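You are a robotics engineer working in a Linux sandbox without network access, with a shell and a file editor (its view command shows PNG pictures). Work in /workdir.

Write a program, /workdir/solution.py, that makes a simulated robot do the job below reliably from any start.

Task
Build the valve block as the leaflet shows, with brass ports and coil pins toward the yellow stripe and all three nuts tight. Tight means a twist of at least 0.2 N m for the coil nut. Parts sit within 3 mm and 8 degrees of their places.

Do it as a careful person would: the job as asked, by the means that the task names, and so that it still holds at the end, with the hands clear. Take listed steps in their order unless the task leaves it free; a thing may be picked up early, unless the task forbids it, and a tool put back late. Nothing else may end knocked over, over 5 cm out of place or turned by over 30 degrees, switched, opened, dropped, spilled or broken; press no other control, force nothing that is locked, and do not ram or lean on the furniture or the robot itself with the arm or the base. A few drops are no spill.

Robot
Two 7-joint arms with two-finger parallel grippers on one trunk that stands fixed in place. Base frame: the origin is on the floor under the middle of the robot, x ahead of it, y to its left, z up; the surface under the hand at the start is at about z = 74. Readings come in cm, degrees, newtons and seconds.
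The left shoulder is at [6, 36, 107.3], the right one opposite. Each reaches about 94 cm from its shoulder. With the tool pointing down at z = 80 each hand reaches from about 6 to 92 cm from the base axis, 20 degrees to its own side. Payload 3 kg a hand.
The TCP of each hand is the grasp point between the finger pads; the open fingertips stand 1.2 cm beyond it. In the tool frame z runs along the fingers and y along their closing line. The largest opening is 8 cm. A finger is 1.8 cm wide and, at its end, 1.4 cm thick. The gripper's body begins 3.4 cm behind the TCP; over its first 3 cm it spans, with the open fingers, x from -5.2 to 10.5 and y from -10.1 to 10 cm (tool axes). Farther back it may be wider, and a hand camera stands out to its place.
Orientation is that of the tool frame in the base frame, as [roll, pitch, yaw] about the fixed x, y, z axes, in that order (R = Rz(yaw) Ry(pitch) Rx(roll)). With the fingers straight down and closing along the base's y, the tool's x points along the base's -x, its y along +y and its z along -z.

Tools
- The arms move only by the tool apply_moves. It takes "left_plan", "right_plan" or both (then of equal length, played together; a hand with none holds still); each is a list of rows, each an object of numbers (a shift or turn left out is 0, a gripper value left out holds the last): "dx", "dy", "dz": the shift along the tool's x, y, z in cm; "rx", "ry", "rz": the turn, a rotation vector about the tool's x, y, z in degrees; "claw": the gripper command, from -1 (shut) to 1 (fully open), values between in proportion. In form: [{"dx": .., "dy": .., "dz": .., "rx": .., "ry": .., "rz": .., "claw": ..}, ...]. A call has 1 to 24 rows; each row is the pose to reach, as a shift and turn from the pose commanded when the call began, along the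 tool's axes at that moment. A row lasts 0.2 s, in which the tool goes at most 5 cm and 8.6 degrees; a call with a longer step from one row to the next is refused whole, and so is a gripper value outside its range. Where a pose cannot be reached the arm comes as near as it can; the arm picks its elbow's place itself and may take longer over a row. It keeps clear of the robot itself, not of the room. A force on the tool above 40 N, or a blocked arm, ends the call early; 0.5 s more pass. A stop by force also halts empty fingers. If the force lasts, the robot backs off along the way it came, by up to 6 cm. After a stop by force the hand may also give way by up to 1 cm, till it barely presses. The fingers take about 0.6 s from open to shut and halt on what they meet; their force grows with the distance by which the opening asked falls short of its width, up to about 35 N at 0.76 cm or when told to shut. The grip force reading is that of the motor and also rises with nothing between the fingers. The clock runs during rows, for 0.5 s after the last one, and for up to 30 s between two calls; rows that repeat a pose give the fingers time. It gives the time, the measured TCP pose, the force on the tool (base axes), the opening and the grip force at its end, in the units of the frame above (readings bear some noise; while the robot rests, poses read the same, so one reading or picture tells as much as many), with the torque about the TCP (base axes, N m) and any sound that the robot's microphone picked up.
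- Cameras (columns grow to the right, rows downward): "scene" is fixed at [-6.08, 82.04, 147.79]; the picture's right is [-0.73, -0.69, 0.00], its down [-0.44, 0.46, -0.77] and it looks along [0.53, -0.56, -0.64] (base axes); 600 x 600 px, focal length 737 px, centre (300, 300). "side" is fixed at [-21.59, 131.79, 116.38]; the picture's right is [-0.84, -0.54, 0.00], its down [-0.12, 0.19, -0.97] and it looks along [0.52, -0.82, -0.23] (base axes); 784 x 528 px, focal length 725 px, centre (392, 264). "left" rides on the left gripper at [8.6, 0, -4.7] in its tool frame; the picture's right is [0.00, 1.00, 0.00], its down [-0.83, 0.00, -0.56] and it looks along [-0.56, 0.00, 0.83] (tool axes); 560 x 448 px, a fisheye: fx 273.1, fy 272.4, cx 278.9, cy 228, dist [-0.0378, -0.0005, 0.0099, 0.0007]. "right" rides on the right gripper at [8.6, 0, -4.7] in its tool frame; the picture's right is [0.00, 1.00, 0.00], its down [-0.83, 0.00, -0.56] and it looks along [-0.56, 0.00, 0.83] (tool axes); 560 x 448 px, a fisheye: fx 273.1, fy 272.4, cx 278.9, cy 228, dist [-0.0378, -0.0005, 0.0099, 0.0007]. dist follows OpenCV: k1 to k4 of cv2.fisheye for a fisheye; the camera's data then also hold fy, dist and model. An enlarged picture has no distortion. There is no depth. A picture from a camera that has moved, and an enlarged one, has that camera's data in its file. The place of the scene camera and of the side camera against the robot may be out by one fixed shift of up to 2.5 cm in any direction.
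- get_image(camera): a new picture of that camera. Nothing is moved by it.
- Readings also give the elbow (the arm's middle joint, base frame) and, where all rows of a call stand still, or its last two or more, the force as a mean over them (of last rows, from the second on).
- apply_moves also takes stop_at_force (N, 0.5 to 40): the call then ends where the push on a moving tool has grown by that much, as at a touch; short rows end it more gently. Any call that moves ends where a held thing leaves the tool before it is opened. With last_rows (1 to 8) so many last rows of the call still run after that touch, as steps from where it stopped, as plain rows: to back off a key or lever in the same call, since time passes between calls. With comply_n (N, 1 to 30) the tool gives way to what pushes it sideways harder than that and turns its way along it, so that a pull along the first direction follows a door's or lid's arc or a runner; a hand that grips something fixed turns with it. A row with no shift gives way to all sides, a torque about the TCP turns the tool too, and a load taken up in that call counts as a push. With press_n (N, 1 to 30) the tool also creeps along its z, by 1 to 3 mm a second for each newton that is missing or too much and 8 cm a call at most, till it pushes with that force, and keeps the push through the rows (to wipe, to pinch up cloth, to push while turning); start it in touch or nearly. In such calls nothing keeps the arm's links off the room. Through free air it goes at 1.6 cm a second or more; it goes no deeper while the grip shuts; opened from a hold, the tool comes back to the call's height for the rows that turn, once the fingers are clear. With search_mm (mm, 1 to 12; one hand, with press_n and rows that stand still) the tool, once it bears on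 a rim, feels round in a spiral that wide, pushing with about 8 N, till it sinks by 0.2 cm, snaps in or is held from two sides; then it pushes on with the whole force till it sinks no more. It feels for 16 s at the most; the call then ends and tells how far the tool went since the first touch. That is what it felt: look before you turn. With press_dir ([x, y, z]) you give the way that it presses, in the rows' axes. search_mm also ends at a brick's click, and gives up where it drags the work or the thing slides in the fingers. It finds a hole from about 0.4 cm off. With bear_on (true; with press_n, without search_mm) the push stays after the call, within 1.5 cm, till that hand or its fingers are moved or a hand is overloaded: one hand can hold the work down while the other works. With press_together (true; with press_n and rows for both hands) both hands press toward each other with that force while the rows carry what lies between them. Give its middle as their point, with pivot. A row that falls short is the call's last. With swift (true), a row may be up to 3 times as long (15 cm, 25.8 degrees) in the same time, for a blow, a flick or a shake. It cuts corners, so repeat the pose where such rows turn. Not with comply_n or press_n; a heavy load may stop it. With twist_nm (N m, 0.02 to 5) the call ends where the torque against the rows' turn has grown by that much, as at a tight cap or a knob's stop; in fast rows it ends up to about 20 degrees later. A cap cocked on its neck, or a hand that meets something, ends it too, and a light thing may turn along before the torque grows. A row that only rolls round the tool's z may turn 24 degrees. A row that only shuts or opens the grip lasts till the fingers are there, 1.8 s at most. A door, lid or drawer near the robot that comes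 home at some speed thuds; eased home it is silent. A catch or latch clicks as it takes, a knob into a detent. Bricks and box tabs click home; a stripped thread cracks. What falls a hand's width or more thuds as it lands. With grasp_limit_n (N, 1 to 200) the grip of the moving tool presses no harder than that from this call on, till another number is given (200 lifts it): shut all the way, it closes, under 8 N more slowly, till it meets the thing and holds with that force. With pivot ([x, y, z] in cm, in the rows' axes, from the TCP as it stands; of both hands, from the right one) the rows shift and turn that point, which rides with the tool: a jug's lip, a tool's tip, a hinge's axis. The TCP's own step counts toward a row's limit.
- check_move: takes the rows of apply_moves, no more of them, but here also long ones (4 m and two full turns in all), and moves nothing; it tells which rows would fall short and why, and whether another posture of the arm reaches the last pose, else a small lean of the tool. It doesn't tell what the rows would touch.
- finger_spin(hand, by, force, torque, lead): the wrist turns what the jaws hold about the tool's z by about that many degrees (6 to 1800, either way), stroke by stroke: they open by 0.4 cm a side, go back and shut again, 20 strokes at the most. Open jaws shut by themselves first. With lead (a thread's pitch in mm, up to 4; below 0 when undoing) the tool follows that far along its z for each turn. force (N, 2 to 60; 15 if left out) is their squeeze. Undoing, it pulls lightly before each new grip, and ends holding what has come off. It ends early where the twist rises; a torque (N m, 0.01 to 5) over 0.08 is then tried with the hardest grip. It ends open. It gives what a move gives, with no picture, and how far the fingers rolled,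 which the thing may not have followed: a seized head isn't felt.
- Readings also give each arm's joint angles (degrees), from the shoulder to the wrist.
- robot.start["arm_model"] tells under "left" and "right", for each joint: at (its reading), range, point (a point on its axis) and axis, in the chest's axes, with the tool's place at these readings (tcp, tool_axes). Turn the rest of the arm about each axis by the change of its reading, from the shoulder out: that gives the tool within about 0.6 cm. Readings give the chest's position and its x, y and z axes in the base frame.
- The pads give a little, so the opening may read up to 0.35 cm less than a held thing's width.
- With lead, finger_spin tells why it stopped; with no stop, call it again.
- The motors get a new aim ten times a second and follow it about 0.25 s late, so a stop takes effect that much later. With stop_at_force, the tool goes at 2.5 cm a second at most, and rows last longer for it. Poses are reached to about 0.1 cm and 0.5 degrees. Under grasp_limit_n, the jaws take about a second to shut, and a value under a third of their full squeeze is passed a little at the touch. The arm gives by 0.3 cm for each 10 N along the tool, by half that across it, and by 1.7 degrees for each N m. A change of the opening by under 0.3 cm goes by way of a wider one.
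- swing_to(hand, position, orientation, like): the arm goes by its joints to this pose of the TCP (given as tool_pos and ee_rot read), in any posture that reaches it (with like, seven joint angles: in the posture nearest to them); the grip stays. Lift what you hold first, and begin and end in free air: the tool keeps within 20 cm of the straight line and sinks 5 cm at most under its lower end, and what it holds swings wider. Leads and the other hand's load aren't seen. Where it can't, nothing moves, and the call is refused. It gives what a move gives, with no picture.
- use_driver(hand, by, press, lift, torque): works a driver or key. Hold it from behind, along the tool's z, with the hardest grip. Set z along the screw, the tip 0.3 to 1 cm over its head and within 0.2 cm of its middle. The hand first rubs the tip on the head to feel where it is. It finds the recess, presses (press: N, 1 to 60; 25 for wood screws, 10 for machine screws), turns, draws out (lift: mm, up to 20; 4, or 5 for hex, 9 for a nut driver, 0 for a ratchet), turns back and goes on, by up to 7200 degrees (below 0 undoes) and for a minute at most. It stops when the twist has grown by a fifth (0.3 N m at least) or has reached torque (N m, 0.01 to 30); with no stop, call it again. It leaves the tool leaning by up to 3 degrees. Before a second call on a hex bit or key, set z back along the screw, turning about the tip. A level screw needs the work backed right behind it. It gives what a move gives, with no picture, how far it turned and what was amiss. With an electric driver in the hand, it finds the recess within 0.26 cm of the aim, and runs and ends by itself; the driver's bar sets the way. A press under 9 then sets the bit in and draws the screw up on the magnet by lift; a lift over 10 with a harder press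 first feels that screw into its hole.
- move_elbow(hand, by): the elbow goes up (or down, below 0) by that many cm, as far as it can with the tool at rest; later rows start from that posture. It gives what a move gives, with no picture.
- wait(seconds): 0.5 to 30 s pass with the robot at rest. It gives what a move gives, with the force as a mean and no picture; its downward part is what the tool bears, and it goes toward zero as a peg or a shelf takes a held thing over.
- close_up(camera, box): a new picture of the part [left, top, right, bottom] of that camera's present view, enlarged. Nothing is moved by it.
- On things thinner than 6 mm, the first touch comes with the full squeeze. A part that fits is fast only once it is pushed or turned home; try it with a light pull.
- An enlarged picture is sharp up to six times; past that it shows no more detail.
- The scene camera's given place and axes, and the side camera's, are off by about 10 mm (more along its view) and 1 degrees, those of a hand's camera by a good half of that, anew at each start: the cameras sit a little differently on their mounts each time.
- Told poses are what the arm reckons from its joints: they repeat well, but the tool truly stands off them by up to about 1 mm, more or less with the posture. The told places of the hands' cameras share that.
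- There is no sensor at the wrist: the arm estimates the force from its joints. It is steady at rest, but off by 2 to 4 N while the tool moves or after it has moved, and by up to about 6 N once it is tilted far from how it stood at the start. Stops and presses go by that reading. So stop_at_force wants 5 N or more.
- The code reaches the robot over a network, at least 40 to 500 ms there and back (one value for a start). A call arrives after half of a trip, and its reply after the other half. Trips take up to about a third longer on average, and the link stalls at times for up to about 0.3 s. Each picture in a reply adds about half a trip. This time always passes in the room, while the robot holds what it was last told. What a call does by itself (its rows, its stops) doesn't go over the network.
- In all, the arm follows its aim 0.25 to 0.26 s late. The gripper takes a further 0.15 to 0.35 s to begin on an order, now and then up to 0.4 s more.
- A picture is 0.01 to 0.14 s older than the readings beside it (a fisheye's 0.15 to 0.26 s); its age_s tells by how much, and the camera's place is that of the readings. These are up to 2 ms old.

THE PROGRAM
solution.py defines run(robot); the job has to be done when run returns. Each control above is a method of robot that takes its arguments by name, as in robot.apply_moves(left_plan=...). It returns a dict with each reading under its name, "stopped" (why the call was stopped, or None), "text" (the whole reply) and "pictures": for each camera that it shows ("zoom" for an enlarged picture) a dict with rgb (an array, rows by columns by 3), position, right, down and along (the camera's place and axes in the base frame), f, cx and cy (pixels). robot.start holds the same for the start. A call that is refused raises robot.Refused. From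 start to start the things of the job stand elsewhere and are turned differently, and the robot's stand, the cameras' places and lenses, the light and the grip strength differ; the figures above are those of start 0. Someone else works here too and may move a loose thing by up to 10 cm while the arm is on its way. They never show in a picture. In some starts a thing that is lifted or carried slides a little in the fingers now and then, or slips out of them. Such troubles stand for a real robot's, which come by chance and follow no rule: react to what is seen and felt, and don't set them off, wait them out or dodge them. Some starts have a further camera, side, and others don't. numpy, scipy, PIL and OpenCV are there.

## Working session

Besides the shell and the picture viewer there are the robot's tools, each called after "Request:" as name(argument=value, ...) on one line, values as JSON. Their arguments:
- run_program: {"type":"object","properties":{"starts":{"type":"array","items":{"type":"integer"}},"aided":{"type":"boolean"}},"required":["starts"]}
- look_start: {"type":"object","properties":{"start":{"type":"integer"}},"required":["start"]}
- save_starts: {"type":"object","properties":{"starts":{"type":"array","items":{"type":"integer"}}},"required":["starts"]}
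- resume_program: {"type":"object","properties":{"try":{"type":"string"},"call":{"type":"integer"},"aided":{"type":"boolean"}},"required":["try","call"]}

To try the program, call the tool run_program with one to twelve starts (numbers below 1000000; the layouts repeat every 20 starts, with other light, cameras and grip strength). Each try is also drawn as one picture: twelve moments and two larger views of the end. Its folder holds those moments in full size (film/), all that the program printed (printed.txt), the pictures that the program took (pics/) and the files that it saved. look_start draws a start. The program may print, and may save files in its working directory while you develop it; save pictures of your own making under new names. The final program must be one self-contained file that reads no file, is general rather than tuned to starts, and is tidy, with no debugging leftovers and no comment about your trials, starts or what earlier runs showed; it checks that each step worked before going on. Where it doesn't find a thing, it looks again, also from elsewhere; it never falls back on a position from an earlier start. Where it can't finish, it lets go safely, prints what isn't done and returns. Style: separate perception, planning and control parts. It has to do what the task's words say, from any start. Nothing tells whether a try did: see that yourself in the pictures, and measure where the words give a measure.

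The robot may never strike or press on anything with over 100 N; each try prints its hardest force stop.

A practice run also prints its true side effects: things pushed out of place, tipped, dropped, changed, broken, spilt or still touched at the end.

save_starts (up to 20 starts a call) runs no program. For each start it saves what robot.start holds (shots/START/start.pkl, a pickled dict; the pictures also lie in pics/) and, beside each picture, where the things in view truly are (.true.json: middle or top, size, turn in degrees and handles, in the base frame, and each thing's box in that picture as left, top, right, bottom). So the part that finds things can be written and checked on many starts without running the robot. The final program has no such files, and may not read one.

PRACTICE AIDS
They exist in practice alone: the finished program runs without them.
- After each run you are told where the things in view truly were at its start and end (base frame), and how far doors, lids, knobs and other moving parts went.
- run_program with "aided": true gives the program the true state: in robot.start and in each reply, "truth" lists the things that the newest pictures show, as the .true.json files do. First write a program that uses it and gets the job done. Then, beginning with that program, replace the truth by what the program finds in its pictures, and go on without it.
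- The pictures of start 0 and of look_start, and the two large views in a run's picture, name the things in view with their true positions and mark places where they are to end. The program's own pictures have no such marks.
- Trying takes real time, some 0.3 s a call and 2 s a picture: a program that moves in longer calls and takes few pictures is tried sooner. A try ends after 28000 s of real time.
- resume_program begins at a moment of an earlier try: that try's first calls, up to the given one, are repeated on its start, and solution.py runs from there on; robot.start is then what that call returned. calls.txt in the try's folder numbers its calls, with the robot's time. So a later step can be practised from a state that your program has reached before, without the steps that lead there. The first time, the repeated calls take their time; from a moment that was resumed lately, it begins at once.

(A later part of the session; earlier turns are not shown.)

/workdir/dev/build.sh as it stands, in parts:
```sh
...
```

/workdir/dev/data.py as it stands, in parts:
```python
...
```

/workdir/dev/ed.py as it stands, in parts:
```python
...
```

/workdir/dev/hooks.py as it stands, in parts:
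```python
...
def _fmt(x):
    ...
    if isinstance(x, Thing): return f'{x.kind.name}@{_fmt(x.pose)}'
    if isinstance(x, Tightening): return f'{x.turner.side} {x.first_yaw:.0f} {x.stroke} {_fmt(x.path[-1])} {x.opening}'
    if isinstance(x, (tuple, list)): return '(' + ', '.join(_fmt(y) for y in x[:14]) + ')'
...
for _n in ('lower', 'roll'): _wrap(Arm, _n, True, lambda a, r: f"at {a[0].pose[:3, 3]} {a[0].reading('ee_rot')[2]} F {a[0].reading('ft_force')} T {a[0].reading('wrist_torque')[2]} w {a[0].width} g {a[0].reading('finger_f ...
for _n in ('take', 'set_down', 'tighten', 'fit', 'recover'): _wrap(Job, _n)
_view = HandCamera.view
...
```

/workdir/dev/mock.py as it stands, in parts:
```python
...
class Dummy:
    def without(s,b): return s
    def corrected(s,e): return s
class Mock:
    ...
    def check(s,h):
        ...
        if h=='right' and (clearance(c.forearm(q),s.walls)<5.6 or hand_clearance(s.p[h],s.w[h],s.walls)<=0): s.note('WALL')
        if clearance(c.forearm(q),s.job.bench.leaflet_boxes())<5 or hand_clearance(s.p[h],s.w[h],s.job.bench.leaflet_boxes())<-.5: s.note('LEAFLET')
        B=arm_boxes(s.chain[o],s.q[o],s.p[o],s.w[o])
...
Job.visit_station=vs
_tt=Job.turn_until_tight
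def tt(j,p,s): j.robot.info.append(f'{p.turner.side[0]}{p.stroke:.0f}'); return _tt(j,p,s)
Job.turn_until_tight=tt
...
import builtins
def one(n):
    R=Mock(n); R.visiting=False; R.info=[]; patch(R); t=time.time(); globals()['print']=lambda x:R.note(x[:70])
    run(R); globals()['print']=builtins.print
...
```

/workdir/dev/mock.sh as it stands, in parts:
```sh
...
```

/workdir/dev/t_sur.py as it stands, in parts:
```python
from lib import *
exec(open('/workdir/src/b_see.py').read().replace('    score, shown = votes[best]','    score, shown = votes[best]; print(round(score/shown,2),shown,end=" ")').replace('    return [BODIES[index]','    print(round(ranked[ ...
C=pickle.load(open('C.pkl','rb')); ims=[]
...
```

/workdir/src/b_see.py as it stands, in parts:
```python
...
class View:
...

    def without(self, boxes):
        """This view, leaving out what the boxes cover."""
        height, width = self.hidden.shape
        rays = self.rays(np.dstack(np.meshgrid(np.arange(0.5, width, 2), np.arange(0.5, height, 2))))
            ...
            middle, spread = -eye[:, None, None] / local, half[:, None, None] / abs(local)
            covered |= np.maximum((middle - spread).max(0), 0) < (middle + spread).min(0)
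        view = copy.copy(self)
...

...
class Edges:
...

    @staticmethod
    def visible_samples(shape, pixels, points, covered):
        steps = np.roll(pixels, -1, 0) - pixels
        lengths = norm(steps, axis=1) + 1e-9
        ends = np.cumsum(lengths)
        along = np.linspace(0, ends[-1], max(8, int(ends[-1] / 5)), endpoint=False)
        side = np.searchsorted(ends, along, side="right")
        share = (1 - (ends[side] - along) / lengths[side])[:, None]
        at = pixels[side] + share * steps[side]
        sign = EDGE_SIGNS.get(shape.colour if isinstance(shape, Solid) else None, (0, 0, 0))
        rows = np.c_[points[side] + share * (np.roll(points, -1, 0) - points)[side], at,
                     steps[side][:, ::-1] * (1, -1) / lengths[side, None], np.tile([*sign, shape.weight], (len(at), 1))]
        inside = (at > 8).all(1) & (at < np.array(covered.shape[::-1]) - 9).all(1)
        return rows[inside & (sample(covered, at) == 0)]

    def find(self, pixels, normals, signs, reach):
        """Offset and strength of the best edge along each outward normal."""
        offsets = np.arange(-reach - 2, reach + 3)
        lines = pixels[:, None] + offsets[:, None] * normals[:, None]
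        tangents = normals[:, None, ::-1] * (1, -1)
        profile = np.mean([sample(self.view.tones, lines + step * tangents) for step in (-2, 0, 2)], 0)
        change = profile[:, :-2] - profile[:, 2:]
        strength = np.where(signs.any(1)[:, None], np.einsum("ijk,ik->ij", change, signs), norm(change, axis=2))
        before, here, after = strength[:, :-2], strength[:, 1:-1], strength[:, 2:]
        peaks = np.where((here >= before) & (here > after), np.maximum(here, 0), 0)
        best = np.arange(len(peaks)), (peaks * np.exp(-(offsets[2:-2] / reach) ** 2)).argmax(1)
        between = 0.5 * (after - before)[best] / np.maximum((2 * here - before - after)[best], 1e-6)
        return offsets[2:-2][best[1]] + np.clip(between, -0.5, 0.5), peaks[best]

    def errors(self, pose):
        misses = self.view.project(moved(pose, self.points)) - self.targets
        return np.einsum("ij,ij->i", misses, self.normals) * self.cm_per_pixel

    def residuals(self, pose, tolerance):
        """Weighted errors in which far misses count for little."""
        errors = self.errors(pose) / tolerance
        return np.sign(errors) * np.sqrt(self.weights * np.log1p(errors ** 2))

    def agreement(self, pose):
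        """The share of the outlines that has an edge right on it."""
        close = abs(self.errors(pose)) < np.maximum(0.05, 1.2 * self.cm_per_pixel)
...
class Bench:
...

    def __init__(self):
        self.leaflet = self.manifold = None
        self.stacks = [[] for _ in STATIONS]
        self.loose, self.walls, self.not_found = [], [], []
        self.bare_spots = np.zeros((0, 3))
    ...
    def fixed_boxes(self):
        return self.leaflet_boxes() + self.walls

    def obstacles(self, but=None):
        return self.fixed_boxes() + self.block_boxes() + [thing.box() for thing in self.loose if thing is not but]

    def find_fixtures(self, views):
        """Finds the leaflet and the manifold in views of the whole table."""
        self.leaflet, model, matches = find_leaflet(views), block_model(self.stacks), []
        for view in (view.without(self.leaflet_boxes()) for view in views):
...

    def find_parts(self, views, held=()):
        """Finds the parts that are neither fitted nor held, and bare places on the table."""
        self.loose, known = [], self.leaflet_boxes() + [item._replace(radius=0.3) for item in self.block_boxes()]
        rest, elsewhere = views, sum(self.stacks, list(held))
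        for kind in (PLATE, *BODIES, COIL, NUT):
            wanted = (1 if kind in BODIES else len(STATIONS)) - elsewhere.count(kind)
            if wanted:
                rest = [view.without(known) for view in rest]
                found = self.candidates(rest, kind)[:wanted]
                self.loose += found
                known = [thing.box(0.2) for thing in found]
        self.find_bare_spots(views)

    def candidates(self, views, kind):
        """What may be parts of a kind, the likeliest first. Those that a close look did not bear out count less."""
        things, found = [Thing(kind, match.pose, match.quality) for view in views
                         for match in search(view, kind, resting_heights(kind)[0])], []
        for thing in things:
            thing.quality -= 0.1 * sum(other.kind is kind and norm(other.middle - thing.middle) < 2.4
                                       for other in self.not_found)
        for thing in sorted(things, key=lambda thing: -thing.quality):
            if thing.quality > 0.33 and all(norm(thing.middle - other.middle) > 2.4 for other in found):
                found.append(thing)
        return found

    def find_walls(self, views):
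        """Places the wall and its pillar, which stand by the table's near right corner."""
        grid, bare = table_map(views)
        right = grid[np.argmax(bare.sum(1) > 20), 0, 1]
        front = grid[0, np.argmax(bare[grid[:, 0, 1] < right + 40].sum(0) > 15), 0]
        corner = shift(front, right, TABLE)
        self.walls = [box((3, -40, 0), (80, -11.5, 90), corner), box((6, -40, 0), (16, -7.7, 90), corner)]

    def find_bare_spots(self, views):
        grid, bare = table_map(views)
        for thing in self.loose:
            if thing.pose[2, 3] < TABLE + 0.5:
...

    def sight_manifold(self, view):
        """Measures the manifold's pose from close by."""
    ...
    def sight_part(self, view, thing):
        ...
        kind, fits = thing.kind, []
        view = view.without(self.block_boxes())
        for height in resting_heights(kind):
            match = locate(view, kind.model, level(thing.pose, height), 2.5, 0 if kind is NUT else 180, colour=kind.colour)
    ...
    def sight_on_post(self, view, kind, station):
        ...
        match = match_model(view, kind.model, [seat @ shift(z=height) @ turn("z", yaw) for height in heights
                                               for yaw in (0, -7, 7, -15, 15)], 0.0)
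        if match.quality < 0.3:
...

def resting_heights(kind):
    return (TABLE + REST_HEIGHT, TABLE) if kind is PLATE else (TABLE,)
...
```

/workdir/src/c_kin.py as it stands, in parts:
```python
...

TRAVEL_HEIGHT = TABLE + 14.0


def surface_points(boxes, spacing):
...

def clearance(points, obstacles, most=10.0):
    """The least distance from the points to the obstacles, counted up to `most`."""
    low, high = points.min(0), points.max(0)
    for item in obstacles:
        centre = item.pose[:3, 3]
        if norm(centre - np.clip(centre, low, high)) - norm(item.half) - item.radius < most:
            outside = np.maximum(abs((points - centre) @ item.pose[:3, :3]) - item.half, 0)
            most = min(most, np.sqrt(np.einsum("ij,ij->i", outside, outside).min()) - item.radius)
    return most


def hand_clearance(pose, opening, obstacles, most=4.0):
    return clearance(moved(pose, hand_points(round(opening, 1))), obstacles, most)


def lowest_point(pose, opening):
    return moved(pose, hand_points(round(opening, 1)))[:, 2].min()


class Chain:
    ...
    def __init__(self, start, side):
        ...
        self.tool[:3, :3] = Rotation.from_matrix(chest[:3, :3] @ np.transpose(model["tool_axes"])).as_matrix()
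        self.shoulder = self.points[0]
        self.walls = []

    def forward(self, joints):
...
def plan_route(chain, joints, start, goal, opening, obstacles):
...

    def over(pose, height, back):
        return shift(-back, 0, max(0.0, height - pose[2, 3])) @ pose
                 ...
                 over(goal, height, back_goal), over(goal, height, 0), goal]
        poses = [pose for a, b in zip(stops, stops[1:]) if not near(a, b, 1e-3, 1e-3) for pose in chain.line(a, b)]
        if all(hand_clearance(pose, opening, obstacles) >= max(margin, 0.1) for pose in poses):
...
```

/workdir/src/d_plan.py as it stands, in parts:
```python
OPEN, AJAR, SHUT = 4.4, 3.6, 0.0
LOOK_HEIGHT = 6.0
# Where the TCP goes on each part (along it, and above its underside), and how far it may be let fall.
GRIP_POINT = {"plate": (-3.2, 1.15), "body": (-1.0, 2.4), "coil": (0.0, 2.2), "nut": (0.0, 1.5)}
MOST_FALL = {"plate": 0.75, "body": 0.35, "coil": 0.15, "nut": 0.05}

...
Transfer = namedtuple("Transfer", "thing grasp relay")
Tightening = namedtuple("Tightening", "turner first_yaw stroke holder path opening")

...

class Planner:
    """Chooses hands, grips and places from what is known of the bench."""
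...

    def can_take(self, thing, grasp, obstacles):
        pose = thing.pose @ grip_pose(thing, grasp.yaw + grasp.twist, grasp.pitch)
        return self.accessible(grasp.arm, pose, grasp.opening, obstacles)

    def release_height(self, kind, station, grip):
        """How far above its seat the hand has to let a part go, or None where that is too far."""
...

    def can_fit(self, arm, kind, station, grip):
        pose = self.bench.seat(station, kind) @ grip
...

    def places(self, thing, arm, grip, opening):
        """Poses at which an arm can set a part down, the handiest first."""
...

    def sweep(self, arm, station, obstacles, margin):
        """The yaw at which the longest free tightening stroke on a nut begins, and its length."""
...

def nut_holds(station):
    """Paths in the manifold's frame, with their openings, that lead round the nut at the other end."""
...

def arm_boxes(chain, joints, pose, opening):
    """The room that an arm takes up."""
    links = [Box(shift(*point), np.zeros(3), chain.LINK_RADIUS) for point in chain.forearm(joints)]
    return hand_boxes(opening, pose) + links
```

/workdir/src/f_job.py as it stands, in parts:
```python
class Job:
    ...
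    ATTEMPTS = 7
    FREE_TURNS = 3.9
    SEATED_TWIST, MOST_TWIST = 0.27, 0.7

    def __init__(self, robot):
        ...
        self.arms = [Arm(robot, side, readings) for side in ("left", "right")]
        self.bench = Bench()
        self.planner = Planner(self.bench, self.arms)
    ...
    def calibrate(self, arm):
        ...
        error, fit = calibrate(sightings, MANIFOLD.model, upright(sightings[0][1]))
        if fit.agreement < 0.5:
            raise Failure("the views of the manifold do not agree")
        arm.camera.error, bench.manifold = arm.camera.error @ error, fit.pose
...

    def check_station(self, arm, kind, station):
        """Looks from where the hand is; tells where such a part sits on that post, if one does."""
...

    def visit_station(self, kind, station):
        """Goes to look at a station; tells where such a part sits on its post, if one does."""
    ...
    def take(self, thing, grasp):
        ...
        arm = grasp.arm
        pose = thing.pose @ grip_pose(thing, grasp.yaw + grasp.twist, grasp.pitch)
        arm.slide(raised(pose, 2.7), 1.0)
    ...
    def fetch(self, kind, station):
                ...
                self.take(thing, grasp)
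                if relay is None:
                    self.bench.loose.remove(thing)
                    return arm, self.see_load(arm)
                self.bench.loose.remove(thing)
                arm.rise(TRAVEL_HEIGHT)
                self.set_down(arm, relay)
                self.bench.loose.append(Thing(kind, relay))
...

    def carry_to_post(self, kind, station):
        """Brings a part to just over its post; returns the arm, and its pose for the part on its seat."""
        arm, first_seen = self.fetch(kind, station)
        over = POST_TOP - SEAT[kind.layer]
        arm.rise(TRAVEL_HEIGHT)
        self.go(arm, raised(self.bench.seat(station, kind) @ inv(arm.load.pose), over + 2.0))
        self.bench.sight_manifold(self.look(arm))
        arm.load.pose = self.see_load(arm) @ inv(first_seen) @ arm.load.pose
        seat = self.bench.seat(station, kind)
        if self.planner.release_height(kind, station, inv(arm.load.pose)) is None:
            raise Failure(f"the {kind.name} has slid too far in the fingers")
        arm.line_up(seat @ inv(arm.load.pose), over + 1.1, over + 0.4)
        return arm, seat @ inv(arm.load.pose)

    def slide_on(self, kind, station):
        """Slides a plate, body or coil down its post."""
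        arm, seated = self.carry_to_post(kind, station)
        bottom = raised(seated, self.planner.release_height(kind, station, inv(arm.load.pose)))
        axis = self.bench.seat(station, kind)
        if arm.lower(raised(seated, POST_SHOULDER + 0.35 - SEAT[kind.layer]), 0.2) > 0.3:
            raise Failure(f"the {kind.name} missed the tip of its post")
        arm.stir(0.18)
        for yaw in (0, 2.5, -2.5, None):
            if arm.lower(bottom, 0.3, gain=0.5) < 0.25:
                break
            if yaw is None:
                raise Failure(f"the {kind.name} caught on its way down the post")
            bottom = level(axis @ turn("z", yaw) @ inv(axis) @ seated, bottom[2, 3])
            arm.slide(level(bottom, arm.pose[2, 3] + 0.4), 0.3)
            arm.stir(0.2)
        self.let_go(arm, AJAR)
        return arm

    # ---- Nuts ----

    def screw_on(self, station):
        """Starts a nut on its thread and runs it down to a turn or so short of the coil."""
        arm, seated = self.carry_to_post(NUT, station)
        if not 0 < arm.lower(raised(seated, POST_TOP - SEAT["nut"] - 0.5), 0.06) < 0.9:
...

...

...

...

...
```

```bash
cd /workdir/dev && cp -r ../src /tmp/src_019 && python3 - <<'E'
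from ed import *
# ---------- perception
between('b_see','    def without(self, boxes):','        height, width = self.hidden.shape','''    def without(self, boxes, before=None):
        """This view, leaving out what the boxes cover, or only what they cover in front of a point."""
        farthest = np.inf if before is None else moved(inv(self.pose), before)[2]
''')
sub('b_see',"covered |= np.maximum((middle - spread).max(0), 0) < (middle + spread).min(0)",
 "covered |= np.maximum((middle - spread).max(0), 0) < np.minimum((middle + spread).min(0), farthest)")
sub('b_see',"view = view.without(self.block_boxes())\n        for height","view = view.without(self.block_boxes(), before=thing.middle + UP)\n        for height")
sub('b_see',"self.loose, self.walls, self.not_found = [], [], []","self.loose, self.walls, self.rest, self.not_found = [], [], [], []")
between('b_see','    def obstacles(self, but=None):','    def find_fixtures','''    def obstacles(self, but=None):
        rest = [] if but and but.kind is PLATE else self.rest
        loose = [thing.box() for thing in self.loose if thing is not but]
        return self.fixed_boxes() + self.block_boxes() + rest + loose

''')
between('b_see','    def find_parts(self, views, held=()):','    def find_walls','''    def find_parts(self, views, held=()):
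        """Finds the parts that are neither fitted nor held, and bare places on the table."""
        grid, bare = table_map(views)
        remembered = [Thing(thing.kind, thing.pose, min(thing.quality, 0.45)) for thing in self.loose
                      if not bare[norm((grid - thing.middle)[..., :2], axis=2) < 1.2].any()]
        self.loose, known = [], self.leaflet_boxes() + [item._replace(radius=0.3) for item in self.block_boxes()]
        elsewhere = sum(self.stacks, list(held))
        for kind in (PLATE, *BODIES, COIL, NUT):
            wanted = (1 if kind in BODIES else len(STATIONS)) - elsewhere.count(kind)
            if wanted:
                views = [view.without(known + (self.rest if kind is COIL else [])) for view in views]
                found = self.candidates(views, kind, remembered)[:wanted]
                self.loose += found
                known = [thing.box(0.2) for thing in found]
                if kind is PLATE and not self.rest:
                    self.rest = rest_under(found)
        for thing in self.loose:
            bare |= norm(grid - thing.middle, axis=2) < norm(thing.box().half) + 1
        depth = cv2.distanceTransform(np.pad(bare, 1).astype(np.uint8), cv2.DIST_L2, 5)[1:-1, 1:-1]
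        self.bare_spots = grid[::3, ::3][depth[::3, ::3] > 7]

    def candidates(self, views, kind, remembered):
        """What may be parts of a kind, the likeliest first. Those that a close look did not bear out count less."""
        things = [Thing(kind, match.pose, match.quality) for view in views
                  for match in search(view, kind, resting_heights(kind)[0])]
        things += [thing for thing in remembered if thing.kind is kind]
        for thing in things:
            thing.quality -= 0.1 * sum(other.kind is kind and norm(other.middle - thing.middle) < 2.4
                                       for other in self.not_found)
        found = []
        for thing in sorted(things, key=lambda thing: -thing.quality):
            if thing.quality > 0.33 and all(norm(thing.middle - other.middle) > 2.4 for other in found):
                found.append(thing)
        return found

''')
between('b_see','    def find_bare_spots(self, views):','    def sight_manifold','')
sub('b_see','''        if fit.agreement < 0.5:
            raise Failure("the manifold is not where it was")''','''        if fit.agreement < 0.42:
            raise Failure("the manifold is not where it was")''')
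sub('b_see','def resting_heights(kind):','''def rest_under(plates):
    """The box of the seal plates' rest, if the plates lie in a row as they do on it."""
    for first, middle, last in itertools.permutations([plate.middle for plate in plates], 3):
        if norm((first + last) / 2 - middle) < 1.2 and norm(last - first) < 14:
            pose = shift(*middle[:2], TABLE) @ turn("z", heading(last - first))
            return [box((-8.5, -2, 0), (8.5, 2, REST_HEIGHT), pose)]
    return []


def resting_heights(kind):''')
sub('b_see',"for yaw in (0, -7, 7, -15, 15)], 0.0)","for yaw in (0, -7, 7, -15, 15, -25, 25)], 0.0)")
# ---------- planning
between('c_kin','    def over(pose, height, back):','        poses = [pose for a, b','''    def over(pose, height, aside=(0, 0)):
        return shift(max(aside[0], min(0.0, NEAREST - pose[0, 3])), aside[1], max(0.0, height - pose[2, 3])) @ pose

    asides = ((0, 0), (-10, 0), (12, 0), (0, 13 * chain.outward), (0, -14 * chain.outward), (-22, 0))
    detours = itertools.product((0, 8, 18), asides, asides)
    for lift, from_start, from_goal in sorted(detours, key=lambda detour: sum(map(norm, detour))):
        height = TRAVEL_HEIGHT + lift
        stops = [start, over(start, height), over(start, height, from_start),
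                 over(goal, height, from_goal), over(goal, height), goal]
''')
sub('c_kin',"TRAVEL_HEIGHT = TABLE + 14.0\n","TRAVEL_HEIGHT = TABLE + 14.0\nNEAREST = 32.0\n")
between('d_plan','def arm_boxes(',None,'''def arm_boxes(chain, joints, pose, opening):
    """The room that an arm takes up: the hand, the links and the column under the shoulder."""
    forearm = chain.forearm(joints)
    links = [Box(shift(*point), np.zeros(3), chain.LINK_RADIUS)
             for point in (*forearm, *np.linspace(chain.shoulder, forearm[0], 5, endpoint=False))]
    return hand_boxes(opening, pose) + links + [Box(shift(*chain.shoulder - 16 * UP), 16 * UP, 10.0)]
''')
between('d_plan','    def release_height(','    def can_fit','''    def release_height(self, kind, station, grip, leeway=0.0):
        """How far above its seat the hand has to let a part go, or None where that is too far."""
        centred = grip @ shift(y=inv(grip)[1, 3])
        seated, boxes = self.bench.seat(station, kind) @ centred, self.bench.block_boxes()
        return next((height for height in np.arange(0.04, MOST_FALL[kind.layer] + leeway, 0.05)
                     if hand_clearance(raised(seated, height), AJAR, boxes) > 0.1), None)

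''')
E
grep -n "MOST_FALL\|release_height" ../src/*.py; grep -m1 -A0 "^106 " ../runs/019_start35/full.txt | cut -c1-1500; grep -n "would meet" ../runs/019_start35/full.txt | cut -c1-1200
```

```text
../src/d_plan.py:7:MOST_FALL = {"plate": 0.75, "body": 0.35, "coil": 0.15, "nut": 0.05}
../src/d_plan.py:57:    def release_height(self, kind, station, grip, leeway=0.0):
../src/d_plan.py:61:        return next((height for height in np.arange(0.04, MOST_FALL[kind.layer] + leeway, 0.05)
../src/d_plan.py:69:                and self.release_height(kind, station, grip) is not None)
../src/f_job.py:171:        if self.planner.release_height(kind, station, inv(arm.load.pose)) is None:
../src/f_job.py:179:        bottom = raised(seated, self.planner.release_height(kind, station, inv(arm.load.pose)))
106 apply_moves {'right_plan': (20, {'dx': 21.2111, 'dy': 20.4331, 'dz': 1.9565, 'rx': 0.1308, 'ry': -0.1967, 'rz': 112.564})} clock: 245.2 | left_tool_pos: [41.96, 49.99, 108.03] | left_ee_rot: [-179.9, -11.7, 180.0] | left_ft_force: [0.6, 1.8, 2.2] | left_wrist_torque: [-0.57, 0.11, -0.15] | left_width: 4.42 | left_finger_force: 0.1 | left_joint angles: [-18.3, -21.9, -1.1, 138.4, -4.3, 74.7, -17.7] | left_elbow: [2.01, 34.78, 139.71] | right_tool_pos: [27.84, 37.92, 88.02] | right_ee_rot: [179.7, -0.1, -10.2] | right_ft_force: [0.9, -0.6, -0.5] | right_wrist_torque: [0.12, 0.32, -0.11] | right_width: 2.71 | right_finger_force: 31.2 | right_joint angles: [44.4, 68.8, 56.0, 60.0, -53.5, 74.6, -77.1] | right_elbow: [23.4, -9.31, 114.38] | right hand out of reach, approached as far as the arm can: row 3 (row 3: the arm would meet the other arm; short by 3.3 cm and 0.0 degrees) | right joints allow a turn about the tool's z of: [0.0, -130.0]
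106:106 apply_moves {'right_plan': (20, {'dx': 21.2111, 'dy': 20.4331, 'dz': 1.9565, 'rx': 0.1308, 'ry': -0.1967, 'rz': 112.564})} clock: 245.2 | left_tool_pos: [41.96, 49.99, 108.03] | left_ee_rot: [-179.9, -11.7, 180.0] | left_ft_force: [0.6, 1.8, 2.2] | left_wrist_torque: [-0.57, 0.11, -0.15] | left_width: 4.42 | left_finger_force: 0.1 | left_joint angles: [-18.3, -21.9, -1.1, 138.4, -4.3, 74.7, -17.7] | left_elbow: [2.01, 34.78, 139.71] | right_tool_pos: [27.84, 37.92, 88.02] | right_ee_rot: [179.7, -0.1, -10.2] | right_ft_force: [0.9, -0.6, -0.5] | right_wrist_torque: [0.12, 0.32, -0.11] | right_width: 2.71 | right_finger_force: 31.2 | right_joint angles: [44.4, 68.8, 56.0, 60.0, -53.5, 74.6, -77.1] | right_elbow: [23.4, -9.31, 114.38] | right hand out of reach, approached as far as the arm can: row 3 (row 3: the arm would meet the other arm; short by 3.3 cm and 0.0 degrees) | right joints allow a turn about the tool's z of: [0.0, -130.0]
```

```bash
cd /workdir/dev && python3 - <<'E'
from ed import *
sub('d_plan',''': the hand, the links and the column under the shoulder."""''','''."""''')
sub('d_plan'," + links + [Box(shift(*chain.shoulder - 16 * UP), 16 * UP, 10.0)]"," + links")
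sub('c_kin',"        self.shoulder = self.points[0]\n","        self.shoulder = self.points[0]\n        self.column = Box(shift(*self.shoulder - 16 * UP), 16 * UP, 11.0)\n")
sub('b_see','''    def __init__(self):
        self.leaflet = self.manifold = None''','''    def __init__(self, columns=()):
        self.columns = list(columns)
        self.leaflet = self.manifold = None''')
sub('b_see',"return self.leaflet_boxes() + self.walls","return self.leaflet_boxes() + self.walls + self.columns")
sub('f_job',"self.bench = Bench()","self.bench = Bench(arm.chain.column for arm in self.arms)")
between('f_job','    def check_station(self, arm, kind, station):','    def visit_station','''    def see_station(self, arm, station):
        point = moved(self.bench.manifold, (0.65 * STATIONS[station], 0, 4))
        return arm.camera.zoom(point, 8).without(arm.load_boxes() + self.other(arm).boxes())

    def check_station(self, arm, kind, station):
        """Looks from where the hand is; tells where such a part sits on that post, if one does."""
        view = self.see_station(arm, station)
        self.bench.sight_manifold(view.without([Thing(kind, self.bench.seat(station, kind)).box(0.3)]))
        return self.bench.sight_on_post(view, kind, station)

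''')
between('f_job','''                if relay is None:
                    self.bench.loose.remove(thing)''','                arm.rise(TRAVEL_HEIGHT)\n                self.set_down(arm, relay)','''                self.bench.loose.remove(thing)
                if relay is None:
                    return arm, self.see_load(arm)
''')
between('f_job','    def carry_to_post(self, kind, station):','    def turn_until_tight','''    def carry_to_post(self, kind, station):
        """Brings a part to just over the tip of its post, and returns the arm that holds it."""
        arm, first_seen = self.fetch(kind, station)
        over = POST_TOP - SEAT[kind.layer]
        arm.rise(TRAVEL_HEIGHT)
        self.go(arm, raised(self.seated(arm, station), over + 2.0))
        self.bench.sight_manifold(self.see_station(arm, station))
        arm.load.pose = slid_in_hand(arm.load.pose, first_seen, self.see_load(arm))
        self.release_pose(arm, station)
        arm.line_up(self.seated(arm, station), over + 1.1, over + 0.4)
        return arm

    def take_on_post(self, kind, station, place):
        """Grips a part that hangs on its post and turns it straight; returns the arm that holds it."""
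        thing = Thing(kind, self.bench.seat(station, kind) @ (shift(z=place[2, 3]) if kind is NUT else place))
        grasp = self.planner.grasp_on_post(thing, station)
        arm = grasp.arm
        self.work_at(arm, raised(grasp_pose(thing, grasp), LOOK_HEIGHT), AJAR)
        self.take(thing, grasp)
        arm.slide(level(self.seated(arm, station), arm.pose[2, 3]), 0.3)
        return arm

    def seated(self, arm, station):
        """The hand's pose with the part that it holds on its seat."""
        return self.bench.seat(station, arm.load.kind) @ inv(arm.load.pose)

    def release_pose(self, arm, station):
        height = self.planner.release_height(arm.load.kind, station, inv(arm.load.pose), leeway=0.3)
        if height is None:
            raise Failure(f"the {arm.load.kind.name} has slid too far in the fingers")
        return raised(self.seated(arm, station), height)

    def slide_on(self, arm, station):
        """Slides the held plate, body or coil down its post."""
        kind, bottom = arm.load.kind, self.release_pose(arm, station)
        axis = self.bench.seat(station, kind)
        entered = raised(self.seated(arm, station), POST_SHOULDER + 0.35 - SEAT[kind.layer])
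        if entered[2, 3] < arm.pose[2, 3] and arm.lower(entered, 0.2) > 0.3:
            raise Failure(f"the {kind.name} missed the tip of its post")
        for yaw in (0, 2.5, -2.5, 0.5):
            goal = axis @ turn("z", yaw) @ inv(axis) @ bottom
            if yaw:
                arm.slide(level(goal, arm.pose[2, 3] + 0.4), 0.3)
            arm.stir(0.18)
            if arm.lower(goal, 0.3, gain=0.5) < 0.25:
                return self.let_go(arm, AJAR)
        raise Failure(f"the {kind.name} caught on its way down the post")

    # ---- Nuts ----

    def screw_on(self, arm, station):
        """Starts the held nut on its thread and runs it down to a turn or so short of the coil."""
        seated, axis = self.seated(arm, station), self.bench.seat(station, NUT)
        height, tip = arm.pose[2, 3] - seated[2, 3], POST_TOP - SEAT["nut"]
        if height > tip + 0.2 and not 0 < arm.lower(raised(seated, tip - 0.5), 0.06) < 0.9:
            raise Failure("the nut did not meet the tip of its post")
        start = raised(arm.aim, -0.1)
        arm.move([axis @ shift(z=-THREAD_PITCH * angle / 360) @ turn("z", -angle) @ inv(axis) @ start
                  for angle in np.linspace(8, 168, 21)])
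        arm.grip(AJAR)
        arm.load, height = None, min(height, tip) - THREAD_PITCH * 168 / 360
        first_yaw, stroke = self.planner.sweep(arm, station, self.bench.fixed_boxes(), 0.5)
        if stroke < 60:
            raise Failure("there is no room to turn the nut")
        arm.slide(hand_pose(self.planner.nut_grip(station) + height * UP, first_yaw))
        while height > self.RUN_DOWN + 0.01:
            angle = min(stroke, (height - self.RUN_DOWN) / THREAD_PITCH * 360)
            height -= THREAD_PITCH * angle / 360
            arm.slide(raised(arm.aim, -THREAD_PITCH * angle / 360))
            if arm.roll(angle, opening=SHUT) or arm.width < 2.0:
                raise Failure("the nut did not run down its thread")
            arm.roll(-angle, opening=AJAR)
        arm.rise(TRAVEL_HEIGHT)

''')
sub('f_job',"    FREE_TURNS = 3.9\n","    RUN_DOWN = 0.21\n")
sub('f_job',"thing.pose @ grip_pose(thing, grasp.yaw + grasp.twist, grasp.pitch)","grasp_pose(thing, grasp)",0)
sub('f_job','''            pose = grasp_pose(thing, grasp)
            self.work_at(arm, raised(pose, LOOK_HEIGHT), grasp.opening)''','''            self.work_at(arm, raised(grasp_pose(thing, grasp), LOOK_HEIGHT), grasp.opening)''')
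sub('f_job',"bench.sight_manifold(self.look(turner))","bench.sight_manifold(self.see_station(turner, station))",0)
between('f_job','    def fit(self, kind, station):','                self.bench.stacks[station].append(kind)','''    def fit(self, kind, station):
        for attempt in range(self.ATTEMPTS):
            try:
                place = None
                if attempt:
                    self.recover()
                    place = self.visit_station(kind, station)
                if not is_seated(kind, place):
                    arm = self.carry_to_post(kind, station) if place is None else self.take_on_post(kind, station, place)
                    (self.screw_on if kind is NUT else self.slide_on)(arm, station)
                    if not is_seated(kind, self.check_station(arm, kind, station)):
                        raise Failure(f"the {kind.name} is not on its seat")
''')
sub('d_plan','''class Planner:''','''def grasp_pose(thing, grasp):
    return thing.pose @ grip_pose(thing, grasp.yaw + grasp.twist, grasp.pitch)


class Planner:''')
between('d_plan','    def can_take(','    def release_height','''    def can_take(self, thing, grasp, obstacles):
        return self.accessible(grasp.arm, grasp_pose(thing, grasp), grasp.opening, obstacles)

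''')
sub('d_plan','    def places(self','''    def grasp_on_post(self, thing, station):
        for grasp in self.grasps(thing, square=True):
            if (self.accessible(grasp.arm, grasp_pose(thing, grasp), AJAR, self.bench.obstacles(), 0.0)
                    and self.can_fit(grasp.arm, thing.kind, station, grip_pose(thing, grasp.yaw, grasp.pitch))):
                return grasp
        raise Failure(f"no hand can get at the {thing.kind.name} on its post")

    def places(self''')
s=open('/workdir/src/b_see.py').read()+'''

def slid_in_hand(pose, first_seen, now_seen):
    """A held part's pose after the slide between two sightings. Across the pads the camera tells it outright."""
    pose = now_seen @ inv(first_seen) @ pose
    pose[1, 3] = now_seen[1, 3]
    return pose


def is_seated(kind, place):
    """Whether a part that shows at that pose from its seat is down on it, or a nut well on its thread."""
    return place is not None and place[2, 3] < 0.4 and (kind is NUT or abs(heading(place[:3, 0])) < 6)
'''
open('/workdir/src/b_see.py','w').write(s)
sub('/workdir/dev/mock.py',"def without(s,b): return s","def without(s,b,**k): return s")
sub('/workdir/dev/mock.py',"def one(n):\n","""if os.environ.get('TIGHT'):
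    def _fit(j,kind,station):
        j.bench.stacks[station].append(kind); j.bench.loose=[]
    Job.fit=_fit; Job.calibrate=lambda j,a:np.eye(4)
def one(n):
""")
E
grep "sight_in_hand" ../runs/019*/log.txt | tr -s ' []' ' ' | awk '{printf "%s ", $(NF-4)} END {print ""}' | fold -w 200; time TIGHT=1 sh mock.sh 'range(20)'
```

```text
0.03 -0.02 -0.01 0.02 0.03 0. 0.05 -0.02 0.03 0.03 0.04 -0.05 0.06 -0.03 -0.02 -0.01 -0. 0.06 0.04 0.06 0.06 0.05 -0. 0. -0.02 0.06 0.02 0.03 0.01 -0.01 0. 0. -0. 0.05 0.09 -0.01 0.02 -0.02 0.01 -0.01
 0.01 -0.02 -0. 0.04 0.01 -0.01 -0.01 0.02 0.02 0.01 -0. 0.01 0.02 -0.03 -0.04 0.01 -0.08 -0.04 0. 0.02 0.02 0.04 0.01 -0. -0.02 0.02 -0.02 0.03 -0.03 0.03 -0.03 0.02 -0.02 -0.1 -0.02 0.02 0.05 -0.01 
-0.03 0.05 
0 ok l80 r100 l70 489/33s
1 ok l90 l80 r70 455/30s
2 ok r30 l40 l70 607/18s ARMS@12
3 ok l70 r100 r40 558/28s Tightening nut 2: no clear way for the arm.@12
4 ok r80 r100 l70 461/31s
5 ok l90 l70 r80 452/27s
6 ok l90 l70 r80 465/12s
7 ok l90 l70 l70 484/28s
8 ok r70 r70 l70 471/14s
9 ok l90 l100 r80 507/29s
10 ok l70 l80 r80 498/14s ARMS@12
11 ok l90 l70 r80 460/12s LIMITr1@12
12 ok r70 l60 l80 492/20s
13 ok r70 r100 l70 470/24s
14 ok r70 r70 l70 484/25s
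15 ok r80 r100 l80 467/31s
16 ok l90 l90 r70 493/32s Tightening nut 2: no clear way for the arm.@12
17 ok l80 l70 r80 472/12s
18 ok r50 l60 l80 505/19s
19 ok r90 l60 l80 477/25s
real	4m7.746s
user	7m40.213s
sys	0m0.446s
```

```bash
cd /workdir/dev && TIGHT=1 python3 -m cProfile -s tottime mock.py '[0]' | head -28 | cut -c1-150; python3 -c "
from lib import *
print(len(hand_points(3.6)), [len(fingertip_poses(l)) for l in (15,25,35,45,55)])"
```

```text
0 ok l80 r100 l70 489/40s
         22985058 function calls (22968310 primitive calls) in 41.172 seconds

   Ordered by: internal time

   ncalls  tottime  percall  cumtime  percall filename:lineno(function)
    18737    9.231    0.000   22.753    0.001 c_kin.py:27(clearance)
  1169090    3.315    0.000    6.065    0.000 _linalg.py:2623(norm)
    26926    3.234    0.000    5.414    0.000 c_kin.py:67(forward)
   235647    2.436    0.000    2.436    0.000 {Rodrigues}
   177703    2.370    0.000    2.370    0.000 {built-in method numpy._core._multiarray_umath.c_einsum}
   275354    2.068    0.000    2.068    0.000 {method 'reduce' of 'numpy.ufunc' objects}
    96483    1.533    0.000    2.114    0.000 _index_tricks_impl.py:344(__getitem__)
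  1166883    1.271    0.000    1.271    0.000 {method 'dot' of 'numpy.ndarray' objects}
     5021    0.896    0.000    8.435    0.002 c_kin.py:77(solve)
   562535    0.868    0.000    0.868    0.000 _methods.py:98(_clip)
   562535    0.724    0.000    2.444    0.000 fromnumeric.py:2241(clip)
   251008    0.651    0.000    0.903    0.000 _twodim_base_impl.py:176(eye)
    16619    0.537    0.000    0.548    0.000 a_geo.py:66(moved)
    71258    0.503    0.000    0.708    0.000 a_geo.py:46(turn)
   233333    0.476    0.000    0.476    0.000 {built-in method builtins.abs}
  1187148    0.474    0.000    0.474    0.000 {method 'ravel' of 'numpy.ndarray' objects}
    17908    0.436    0.000    1.466    0.000 numeric.py:1556(cross)
   566743    0.403    0.000    1.729    0.000 fromnumeric.py:51(_wrapfunc)
   533359    0.392    0.000    0.392    0.000 {built-in method numpy.array}
  1228715    0.388    0.000    0.573    0.000 _linalg.py:187(isComplexType)
  2437838    0.385    0.000    0.385    0.000 {built-in method builtins.issubclass}
   107582    0.358    0.000    0.543    0.000 numeric.py:1420(normalize_axis_tuple)
1669 [288, 215, 80, 22, 22]
```

```bash
cd /workdir/dev && python3 - <<'E'
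from ed import *
between('c_kin','def clearance(points','def hand_clearance','''def clearance(points, obstacles, most=10.0):
    """The least distance from the points to the obstacles, counted up to `most`."""
    if not obstacles:
        return most
    points = points.T.copy()
    poses, halves, radii = map(np.array, zip(*obstacles))
    centres, extents = poses[:, :3, 3], np.einsum("nij,nj->ni", abs(poses[:, :3, :3]), halves)
    apart = abs(centres - np.clip(centres, points.min(1), points.max(1))) - extents
    at_least = norm(np.maximum(apart, 0), axis=1) - radii
    for index in at_least.argsort():
        if at_least[index] >= most or most <= 0:
            break
        local = poses[index, :3, :3].T @ (points - centres[index, :, None])
        outside = np.maximum(abs(local) - halves[index, :, None], 0)
        most = min(most, np.sqrt((outside * outside).sum(0).min()) - radii[index])
    return most


''')
between('d_plan','    def sweep(self','def nut_holds','''    @staticmethod
    def stroke(arm, pose, joints, obstacles, margin, longest):
        """Where the free part of a stroke round a pose begins, and its length."""
        reach = {}
        for way in (-1, 1):
            reach[way], rolled = 0, joints
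            while reach[way] < longest / 2:
                goal = pose @ turn("z", way * (reach[way] + 5))
                rolled = arm.chain.solve(goal, rolled)
                if (arm.chain.slack(rolled) < 2 or hand_clearance(goal, AJAR, obstacles, margin) < margin
                        or clearance(arm.chain.forearm(rolled), obstacles) < Chain.LINK_RADIUS + margin):
                    break
                reach[way] += 5
        return -reach[-1], reach[-1] + reach[1]

    def turner_pose(self, arm, station, obstacles):
        """The pose on a nut in the middle of the hand's longest free roll, or None."""
        point = self.nut_grip(station)
        poses = [arm.chain.compose(np.r_[point, 0, 0, roll]) for roll in range(150, -151, -10)]
        runs = itertools.groupby(poses, lambda pose: hand_clearance(pose, AJAR, obstacles, APART) >= APART)
        run = max((list(run) for free, run in runs if free), key=len, default=None)
        return run and run[0] @ turn("z", 5 * (len(run) - 1))

    def tightenings(self, station):
        """Ways to tighten a nut while the other hand keeps the manifold from turning along, the best first."""
        bench, short = self.bench, []
        others = bench.fixed_boxes() + bench.block_boxes()[1:] + bench.rest + [thing.box(0.3) for thing in bench.loose]
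        for path, opening in itertools.chain(nut_holds(station), corner_stops(station)):
            if all(hand_clearance(bench.manifold @ step, opening, others, 0.3) >= 0.3 for step in path[::-1]):
                for turner, holder in itertools.permutations(self.arms):
                    plan = self.tightening(station, turner, holder, path, opening)
                    if plan and plan.stroke >= 60:
                        yield plan
                    elif plan:
                        short.append(plan)
        yield from sorted(short, key=lambda plan: -plan.stroke)

    def tightening(self, station, turner, holder, path, opening):
        """The plan for these roles and this path of the holding hand, or None where the arms have no room for it."""
        fixed, hold = self.bench.fixed_boxes(), self.bench.manifold @ path[-1]
        joints = holder.chain.posture(self.bench.manifold @ path[0])
        joints = None if joints is None else holder.chain.solve(hold, joints)
        if holder.chain.slack(joints) < 3 or clearance(holder.chain.forearm(joints), fixed) < Chain.LINK_RADIUS + 1:
            return None
        room = arm_boxes(holder.chain, joints, hold, opening) + fixed
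        pose = self.turner_pose(turner, station, room)
        joints = None if pose is None else turner.chain.posture(pose)
        if joints is None or not self.accessible(turner, pose, AJAR, room, APART - 0.5):
            return None
        first, stroke = self.stroke(turner, pose, joints, room, APART, LONGEST_STROKE)
        yaw = heading(-pose[:3, 0]) - first - stroke / 2
        return Tightening(turner, yaw, stroke, holder, path, opening) if stroke >= 20 else None


''')
sub('d_plan','"turner first_yaw stroke holder path opening"','"turner yaw stroke holder path opening"')
sub('d_plan',"LOOK_HEIGHT = 6.0\n","LOOK_HEIGHT = 6.0\nAPART = 2.0\nLONGEST_STROKE = 80\n")
between('f_job','        first_yaw, stroke = self.planner.sweep(arm, station, self.bench.fixed_boxes(), 0.5)','        while height >','''        middle = hand_pose(self.planner.nut_grip(station) + height * UP, heading(-start[:3, 0]) - 84)
        joints = arm.chain.solve(middle, arm.joints)
        first, stroke = self.planner.stroke(arm, middle, joints, self.bench.fixed_boxes(), 0.3, 170)
        if stroke < 30:
            raise Failure("there is no room to turn the nut")
        arm.slide(middle @ turn("z", first))
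''')
sub('d_plan',"            while reach[way] < longest / 2:","            while reach[way] < longest / 2 and joints is not None:")
between('f_job','    def turn_until_tight(','    # ---- The whole job','''    def twist(self, arm, start, angle, torque):
        """One tightening stroke; tells how far it went and whether it met that torque."""
        arm.slide(start)
        arm.grip(SHUT)
        if arm.width < 2.0:
            raise Failure("the nut is not on its post")
        stopped = arm.roll(angle, 4.1, twist_nm=torque)
        angle = gap(start, arm.pose)[1]
        arm.grip(AJAR)
        if stopped and "twist" not in stopped and "torque" not in stopped:
            raise Failure(f"the turning hand stopped: {stopped}")
        return angle, bool(stopped)

    def turn_until_tight(self, arm, middle):
        """Turns a nut until two strokes running meet the wanted twist, then draws it up as far as the pads hold."""
        room = self.bench.fixed_boxes() + self.other(arm).boxes()
        first, stroke = self.planner.stroke(arm, middle, arm.joints, room, APART - 0.5, LONGEST_STROKE)
        if stroke < 20:
            raise Failure("the hands have no room beside each other")
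        start, turned, stops = middle @ turn("z", first), 0.0, 0
        while stops < 2:
            angle, stopped = self.twist(arm, start, stroke, self.SEATED_TWIST)
            turned, stops = turned + angle, stops + 1 if stopped else 0
            if turned > 1400:
                raise Failure("the nut does not get tight")
        for _ in range(int(np.ceil(160 / stroke))):
            self.twist(arm, start, stroke, self.MOST_TWIST)

    def hold_and_turn(self, plan, station):
        bench, turner, holder = self.bench, plan.turner, plan.holder
        path = [bench.manifold @ step for step in plan.path]
        way_in = [pose for a, b in zip(path, path[1:]) for pose in holder.chain.line(a, b, 0.7)]
        self.work_at(holder, path[0], plan.opening)
        holder.change_posture(holder.chain.posture(path[0]))
        try:
            holder.move(way_in, stop_at_force=TOUCH + 3)
            holder.grip(SHUT)
            self.go(turner, hand_pose(self.planner.nut_grip(station) + 3.8 * UP, plan.yaw), AJAR)
            bench.sight_manifold(self.see_station(turner, station))
            entry = hand_pose(self.planner.nut_grip(station) + 0.3 * UP, plan.yaw)
            turner.line_up(entry, 2.0, 0.0)
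            self.turn_until_tight(turner, raised(entry, -0.25))
            self.tight.add(station)
            turner.slide(entry)
            turner.rise(entry[2, 3] + 3.5)
            bench.sight_manifold(self.see_station(turner, station))
        finally:
            turner.grip(AJAR)
            self.park(turner)
            holder.grip(plan.opening)
            nearest = min(range(len(way_in)), key=lambda index: gap(way_in[index], holder.aim)[0])
            holder.follow(way_in[nearest::-1])

    def tighten(self, station):
        for attempt in range(self.ATTEMPTS):
            try:
                if attempt:
                    self.recover()
                    self.visit_station(NUT, station)
                if station not in self.tight:
                    plans = list(itertools.islice(self.planner.tightenings(station), 1 + 3 * attempt))
                    if not plans:
                        raise Failure("the hands have no room beside each other")
                    self.hold_and_turn(plans[3 * attempt % len(plans)], station)
                return
            except self.troubles as trouble:
                print(f"Tightening nut {station + 1}: {trouble}.")

''')
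between('f_job','            for plan in itertools.islice(self.planner.tightenings(station), 0, 12, 3):',None,'''            self.tighten(station)

    def finish(self):
        """Lets go, moves the hands clear and tells what is not done."""
        try:
            if any(arm.load or arm.pose[2, 3] < TRAVEL_HEIGHT - 2 for arm in self.arms):
                self.recover()
            for arm in self.arms:
                self.park(arm)
        except self.troubles as trouble:
            print(f"The hands are not parked: {trouble}.")
        for station, stack in enumerate(self.bench.stacks):
            if len(stack) < len(LAYERS):
                print(f"Not done: station {station + 1} lacks its {', '.join(LAYERS[len(stack):])}.")
            elif station not in self.tight:
                print(f"Not done: the nut of station {station + 1} is not known to be tight.")


def run(robot):
    job = Job(robot)
    try:
        job.build()
    except job.troubles as trouble:
        print(f"Giving up: {trouble}.")
    finally:
        job.finish()
''')
sub('/workdir/dev/mock.py',"def tt(j,p,s): j.robot.info.append(f'{p.turner.side[0]}{p.stroke:.0f}'); return _tt(j,p,s)","def tt(j,p,s): j.robot.info.append(f'{p.turner.side[0]}{p.stroke:.0f}'+('n' if p.opening else 'c')); return _tt(j,p,s)")
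sub('/workdir/dev/mock.py',"Job.turn_until_tight","Job.hold_and_turn",0)
sub('/workdir/dev/mock.py',"s.job.bench.leaflet_boxes())<-.5","s.job.bench.leaflet_boxes())<-.01")
sub('/workdir/dev/hooks.py',"x.first_yaw","x.yaw")
sub('/workdir/dev/hooks.py',"'set_down', 'tighten',","'set_down', 'hold_and_turn',")
E
time TIGHT=1 sh mock.sh 'range(40)'
```

```text
0 ok l80n l65c l60c 519/19s
1 ok l80n l60c r70c 476/9s
2 ok r40n l20c l75n 531/10s
3 ok l75n l65c r45n 535/13s
4 ok r70n l60c l60n 500/9s
5 ok l80n l65c r80n 481/11s
6 ok l60n l60c r80n 502/6s
7 ok l80n l75c l75n 479/16s
8 ok l80n r60c l80n 489/6s
9 ok l80n l60c r80n 533/8s
10 ok l80n l60c r80n 513/9s
11 ok l80n l60c r80n 489/8s
12 ok r80n l65c l70n 516/9s
13 ok r70n r60c l70n 469/7s
14 ok l75n r75c l60c 510/11s
15 ok l70n r60c l80n 513/9s
16 ok l80n l60c r70n 493/5s
17 ok l70n l65c r80n 479/7s
18 ok r55n l60c l80n 514/6s
19 ok r80n l65c l80n 479/9s
20 ok r80n l60c l80n 488/6s
21 FAILED r60c r65c 638/62s Tightening nut 3: the hands have no room beside each other.@12 Not done: the nut of station 3 is not known to be tight.@12
22 FAILED l80n l60c 550/18s LIMITr6@12 Tightening nut 3: the hands have no room beside each other.@12 Not done: the nut of station 3 is not known to be tight.@12
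23 ok l70n l65c r80n 495/6s
24 ok r70n r60c l80n 469/8s
25 ok l70n l70c r80n 473/9s
26 ok l60n l60c r80n 497/6s
27 ok r70n l60c l65n 524/7s
28 ok r70n r60c l80n 480/7s
29 ok r70n r60c l80n 513/7s
30 ok l80n l80c l80n 515/16s
31 ok r70n r60c l80n 478/9s
32 ok l70n l60c r70n 533/10s
33 ok r70n l60c l80n 494/5s
34 ok l70n l65c r80n 489/8s
35 ok l70n r60c l80n 496/8s
36 ok l80n l60c r80n 494/6s
37 ok l70n l65c r80n 482/4s
38 ok l70n l60c r80n 496/7s
39 ok r60n r60c l80n 498/5s
real	3m41.109s
user	6m41.372s
sys	0m0.627s
```

```bash
cd /workdir/dev && time sh mock.sh '[4,9,13,8]' && sh build.sh && python3 - <<'E'
from mock import *
for n in (2,3,21,22):
    L=randomised(n); print(n,to_vector(L['manifold'])[[0,1,5]],to_vector(L['leaflet'])[[0,1,5]],to_vector(inv(L['leaflet'])@L['manifold'])[[0,1,5]])
E
```

```text
4 FAILED 453/13s Station 2: no clear way for the arm.@1 Giving up: the seal plate could not be fitted on station 2.@1 Not done: station 1 lacks its body, coil, nut.@1 Not done: station 2 lacks its plate, body, coil, nut.@1 Not done: station 3 lacks its plate, 
8 ok Rp l80n r60c l80n 1293/14s
9 ok l80n l60c r80n 1324/12s
13 ok Rc r70n r60c l70n 1371/14s
1874 solution.py
2 [59.81 23.68 12.  ] [ 77.05  27.07 -91.  ] [  3.69 -17.18 103.  ]
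3 [  58.59   22.29 -171.  ] [ 74.15  23.47 -91.  ] [  1.45 -15.54 -80.  ]
21 [ 38.45  20.02 134.09] [ 70.74  23.04 -87.9 ] [   1.83  -32.38 -138.01]
22 [  61.04   23.35 -172.44] [ 76.25  25.26 -95.11] [  3.26 -14.98 -77.32]
real	0m27.716s
user	0m53.746s
sys	0m0.255s
```

```bash
cd /workdir/dev && cat > t_route.py <<'E'
import mock
from mock import *
_pr=mock.plan_route; shown=[]
def pr(chain,joints,start,goal,opening,obstacles):
    try: return _pr(chain,joints,start,goal,opening,obstacles)
    except Failure:
        if len(shown)<2:
            shown.append(1); builtins.print('side',chain.outward,'from',chain.describe(start),joints,'slack',chain.slack(joints),'\n to',chain.describe(goal),chain.posture(goal),
             [round(hand_clearance(raised(p,h),opening,obstacles),1) for p in (start,goal) for h in (0,3,6,10)],[clearance(chain.forearm(q),obstacles) for q in (joints,chain.posture(goal))])
            R=[]; pp=mock.plan_postures
            def spy(c,j,poses,o):
                for i in range(2,len(poses)+1):
                    if not pp(c,j,poses[:i],o): R.append((i,len(poses),c.describe(poses[i-1]).round())); return None
            mock.plan_postures=spy
            try: _pr(chain,joints,start,goal,opening,obstacles)
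            except Failure: pass
            mock.plan_postures=pp; builtins.print(len(R),R[:4])
        raise
mock.plan_route=pr
one(int(sys.argv[1]))
E
python3 t_route.py 4 | cut -c1-600
```

```text
side -1.0 from [  47.78    1.32   87.      0.     -0.   -106.78] [ 41.76  19.55  -0.   125.28   0.01  35.18  61.77] slack 10.5 
 to [36.6  36.9  82.55  0.    0.   67.77] [  67.2    65.62   -0.     50.65    0.01   63.73 -112.78] [np.float64(3.6), 4.0, 4.0, 4.0, np.float64(0.1), np.float64(0.0), np.float64(0.0), np.float64(0.0)] [10.0, 10.0]
0 []
side -1.0 from [ 48.   -29.   108.     0.    15.   -54.47] [ 18.81 -12.54  -9.72 128.78   0.39  78.39   9.48] slack 6.30961434663897 
 to [  36.6    36.9    82.55    0.     -0.   -112.23] [67.21 65.62 -0.   50.65  0.01 63.74 67.23] [4.0, 4.0, 4.0, 4.0, np.float64(0.1), np.float64(0.0), np.float64(0.0), np.float64(0.0)] [10.0, 10.0]
0 []
4 FAILED 453/14s Station 2: no clear way for the arm.@1 Giving up: the seal plate could not be fitted on station 2.@1 Not done: station 1 lacks its body, coil, nut.@1 Not done: station 2 lacks its plate, body, coil, nut.@1 Not done: station 3 lacks its plate, body, coil, nut.@1
```

```bash
cd /workdir && ls shots/0/pics; f=$(ls shots/*/pics/*side.png | head -9); python3 dev/mont.py /tmp/m.png 3 -s0.6 $f; echo $f
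```

```text
000_left.json
000_left.png
000_left.true.json
000_right.json
000_right.png
000_right.true.json
000_scene.json
000_scene.png
000_scene.true.json
000_side.json
000_side.png
000_side.true.json
shots/0/pics/000_side.png shots/1/pics/000_side.png shots/10/pics/000_side.png shots/11/pics/000_side.png shots/12/pics/000_side.png shots/13/pics/000_side.png shots/14/pics/000_side.png shots/15/pics/000_side.png shots/16/pics/000_side.png
```

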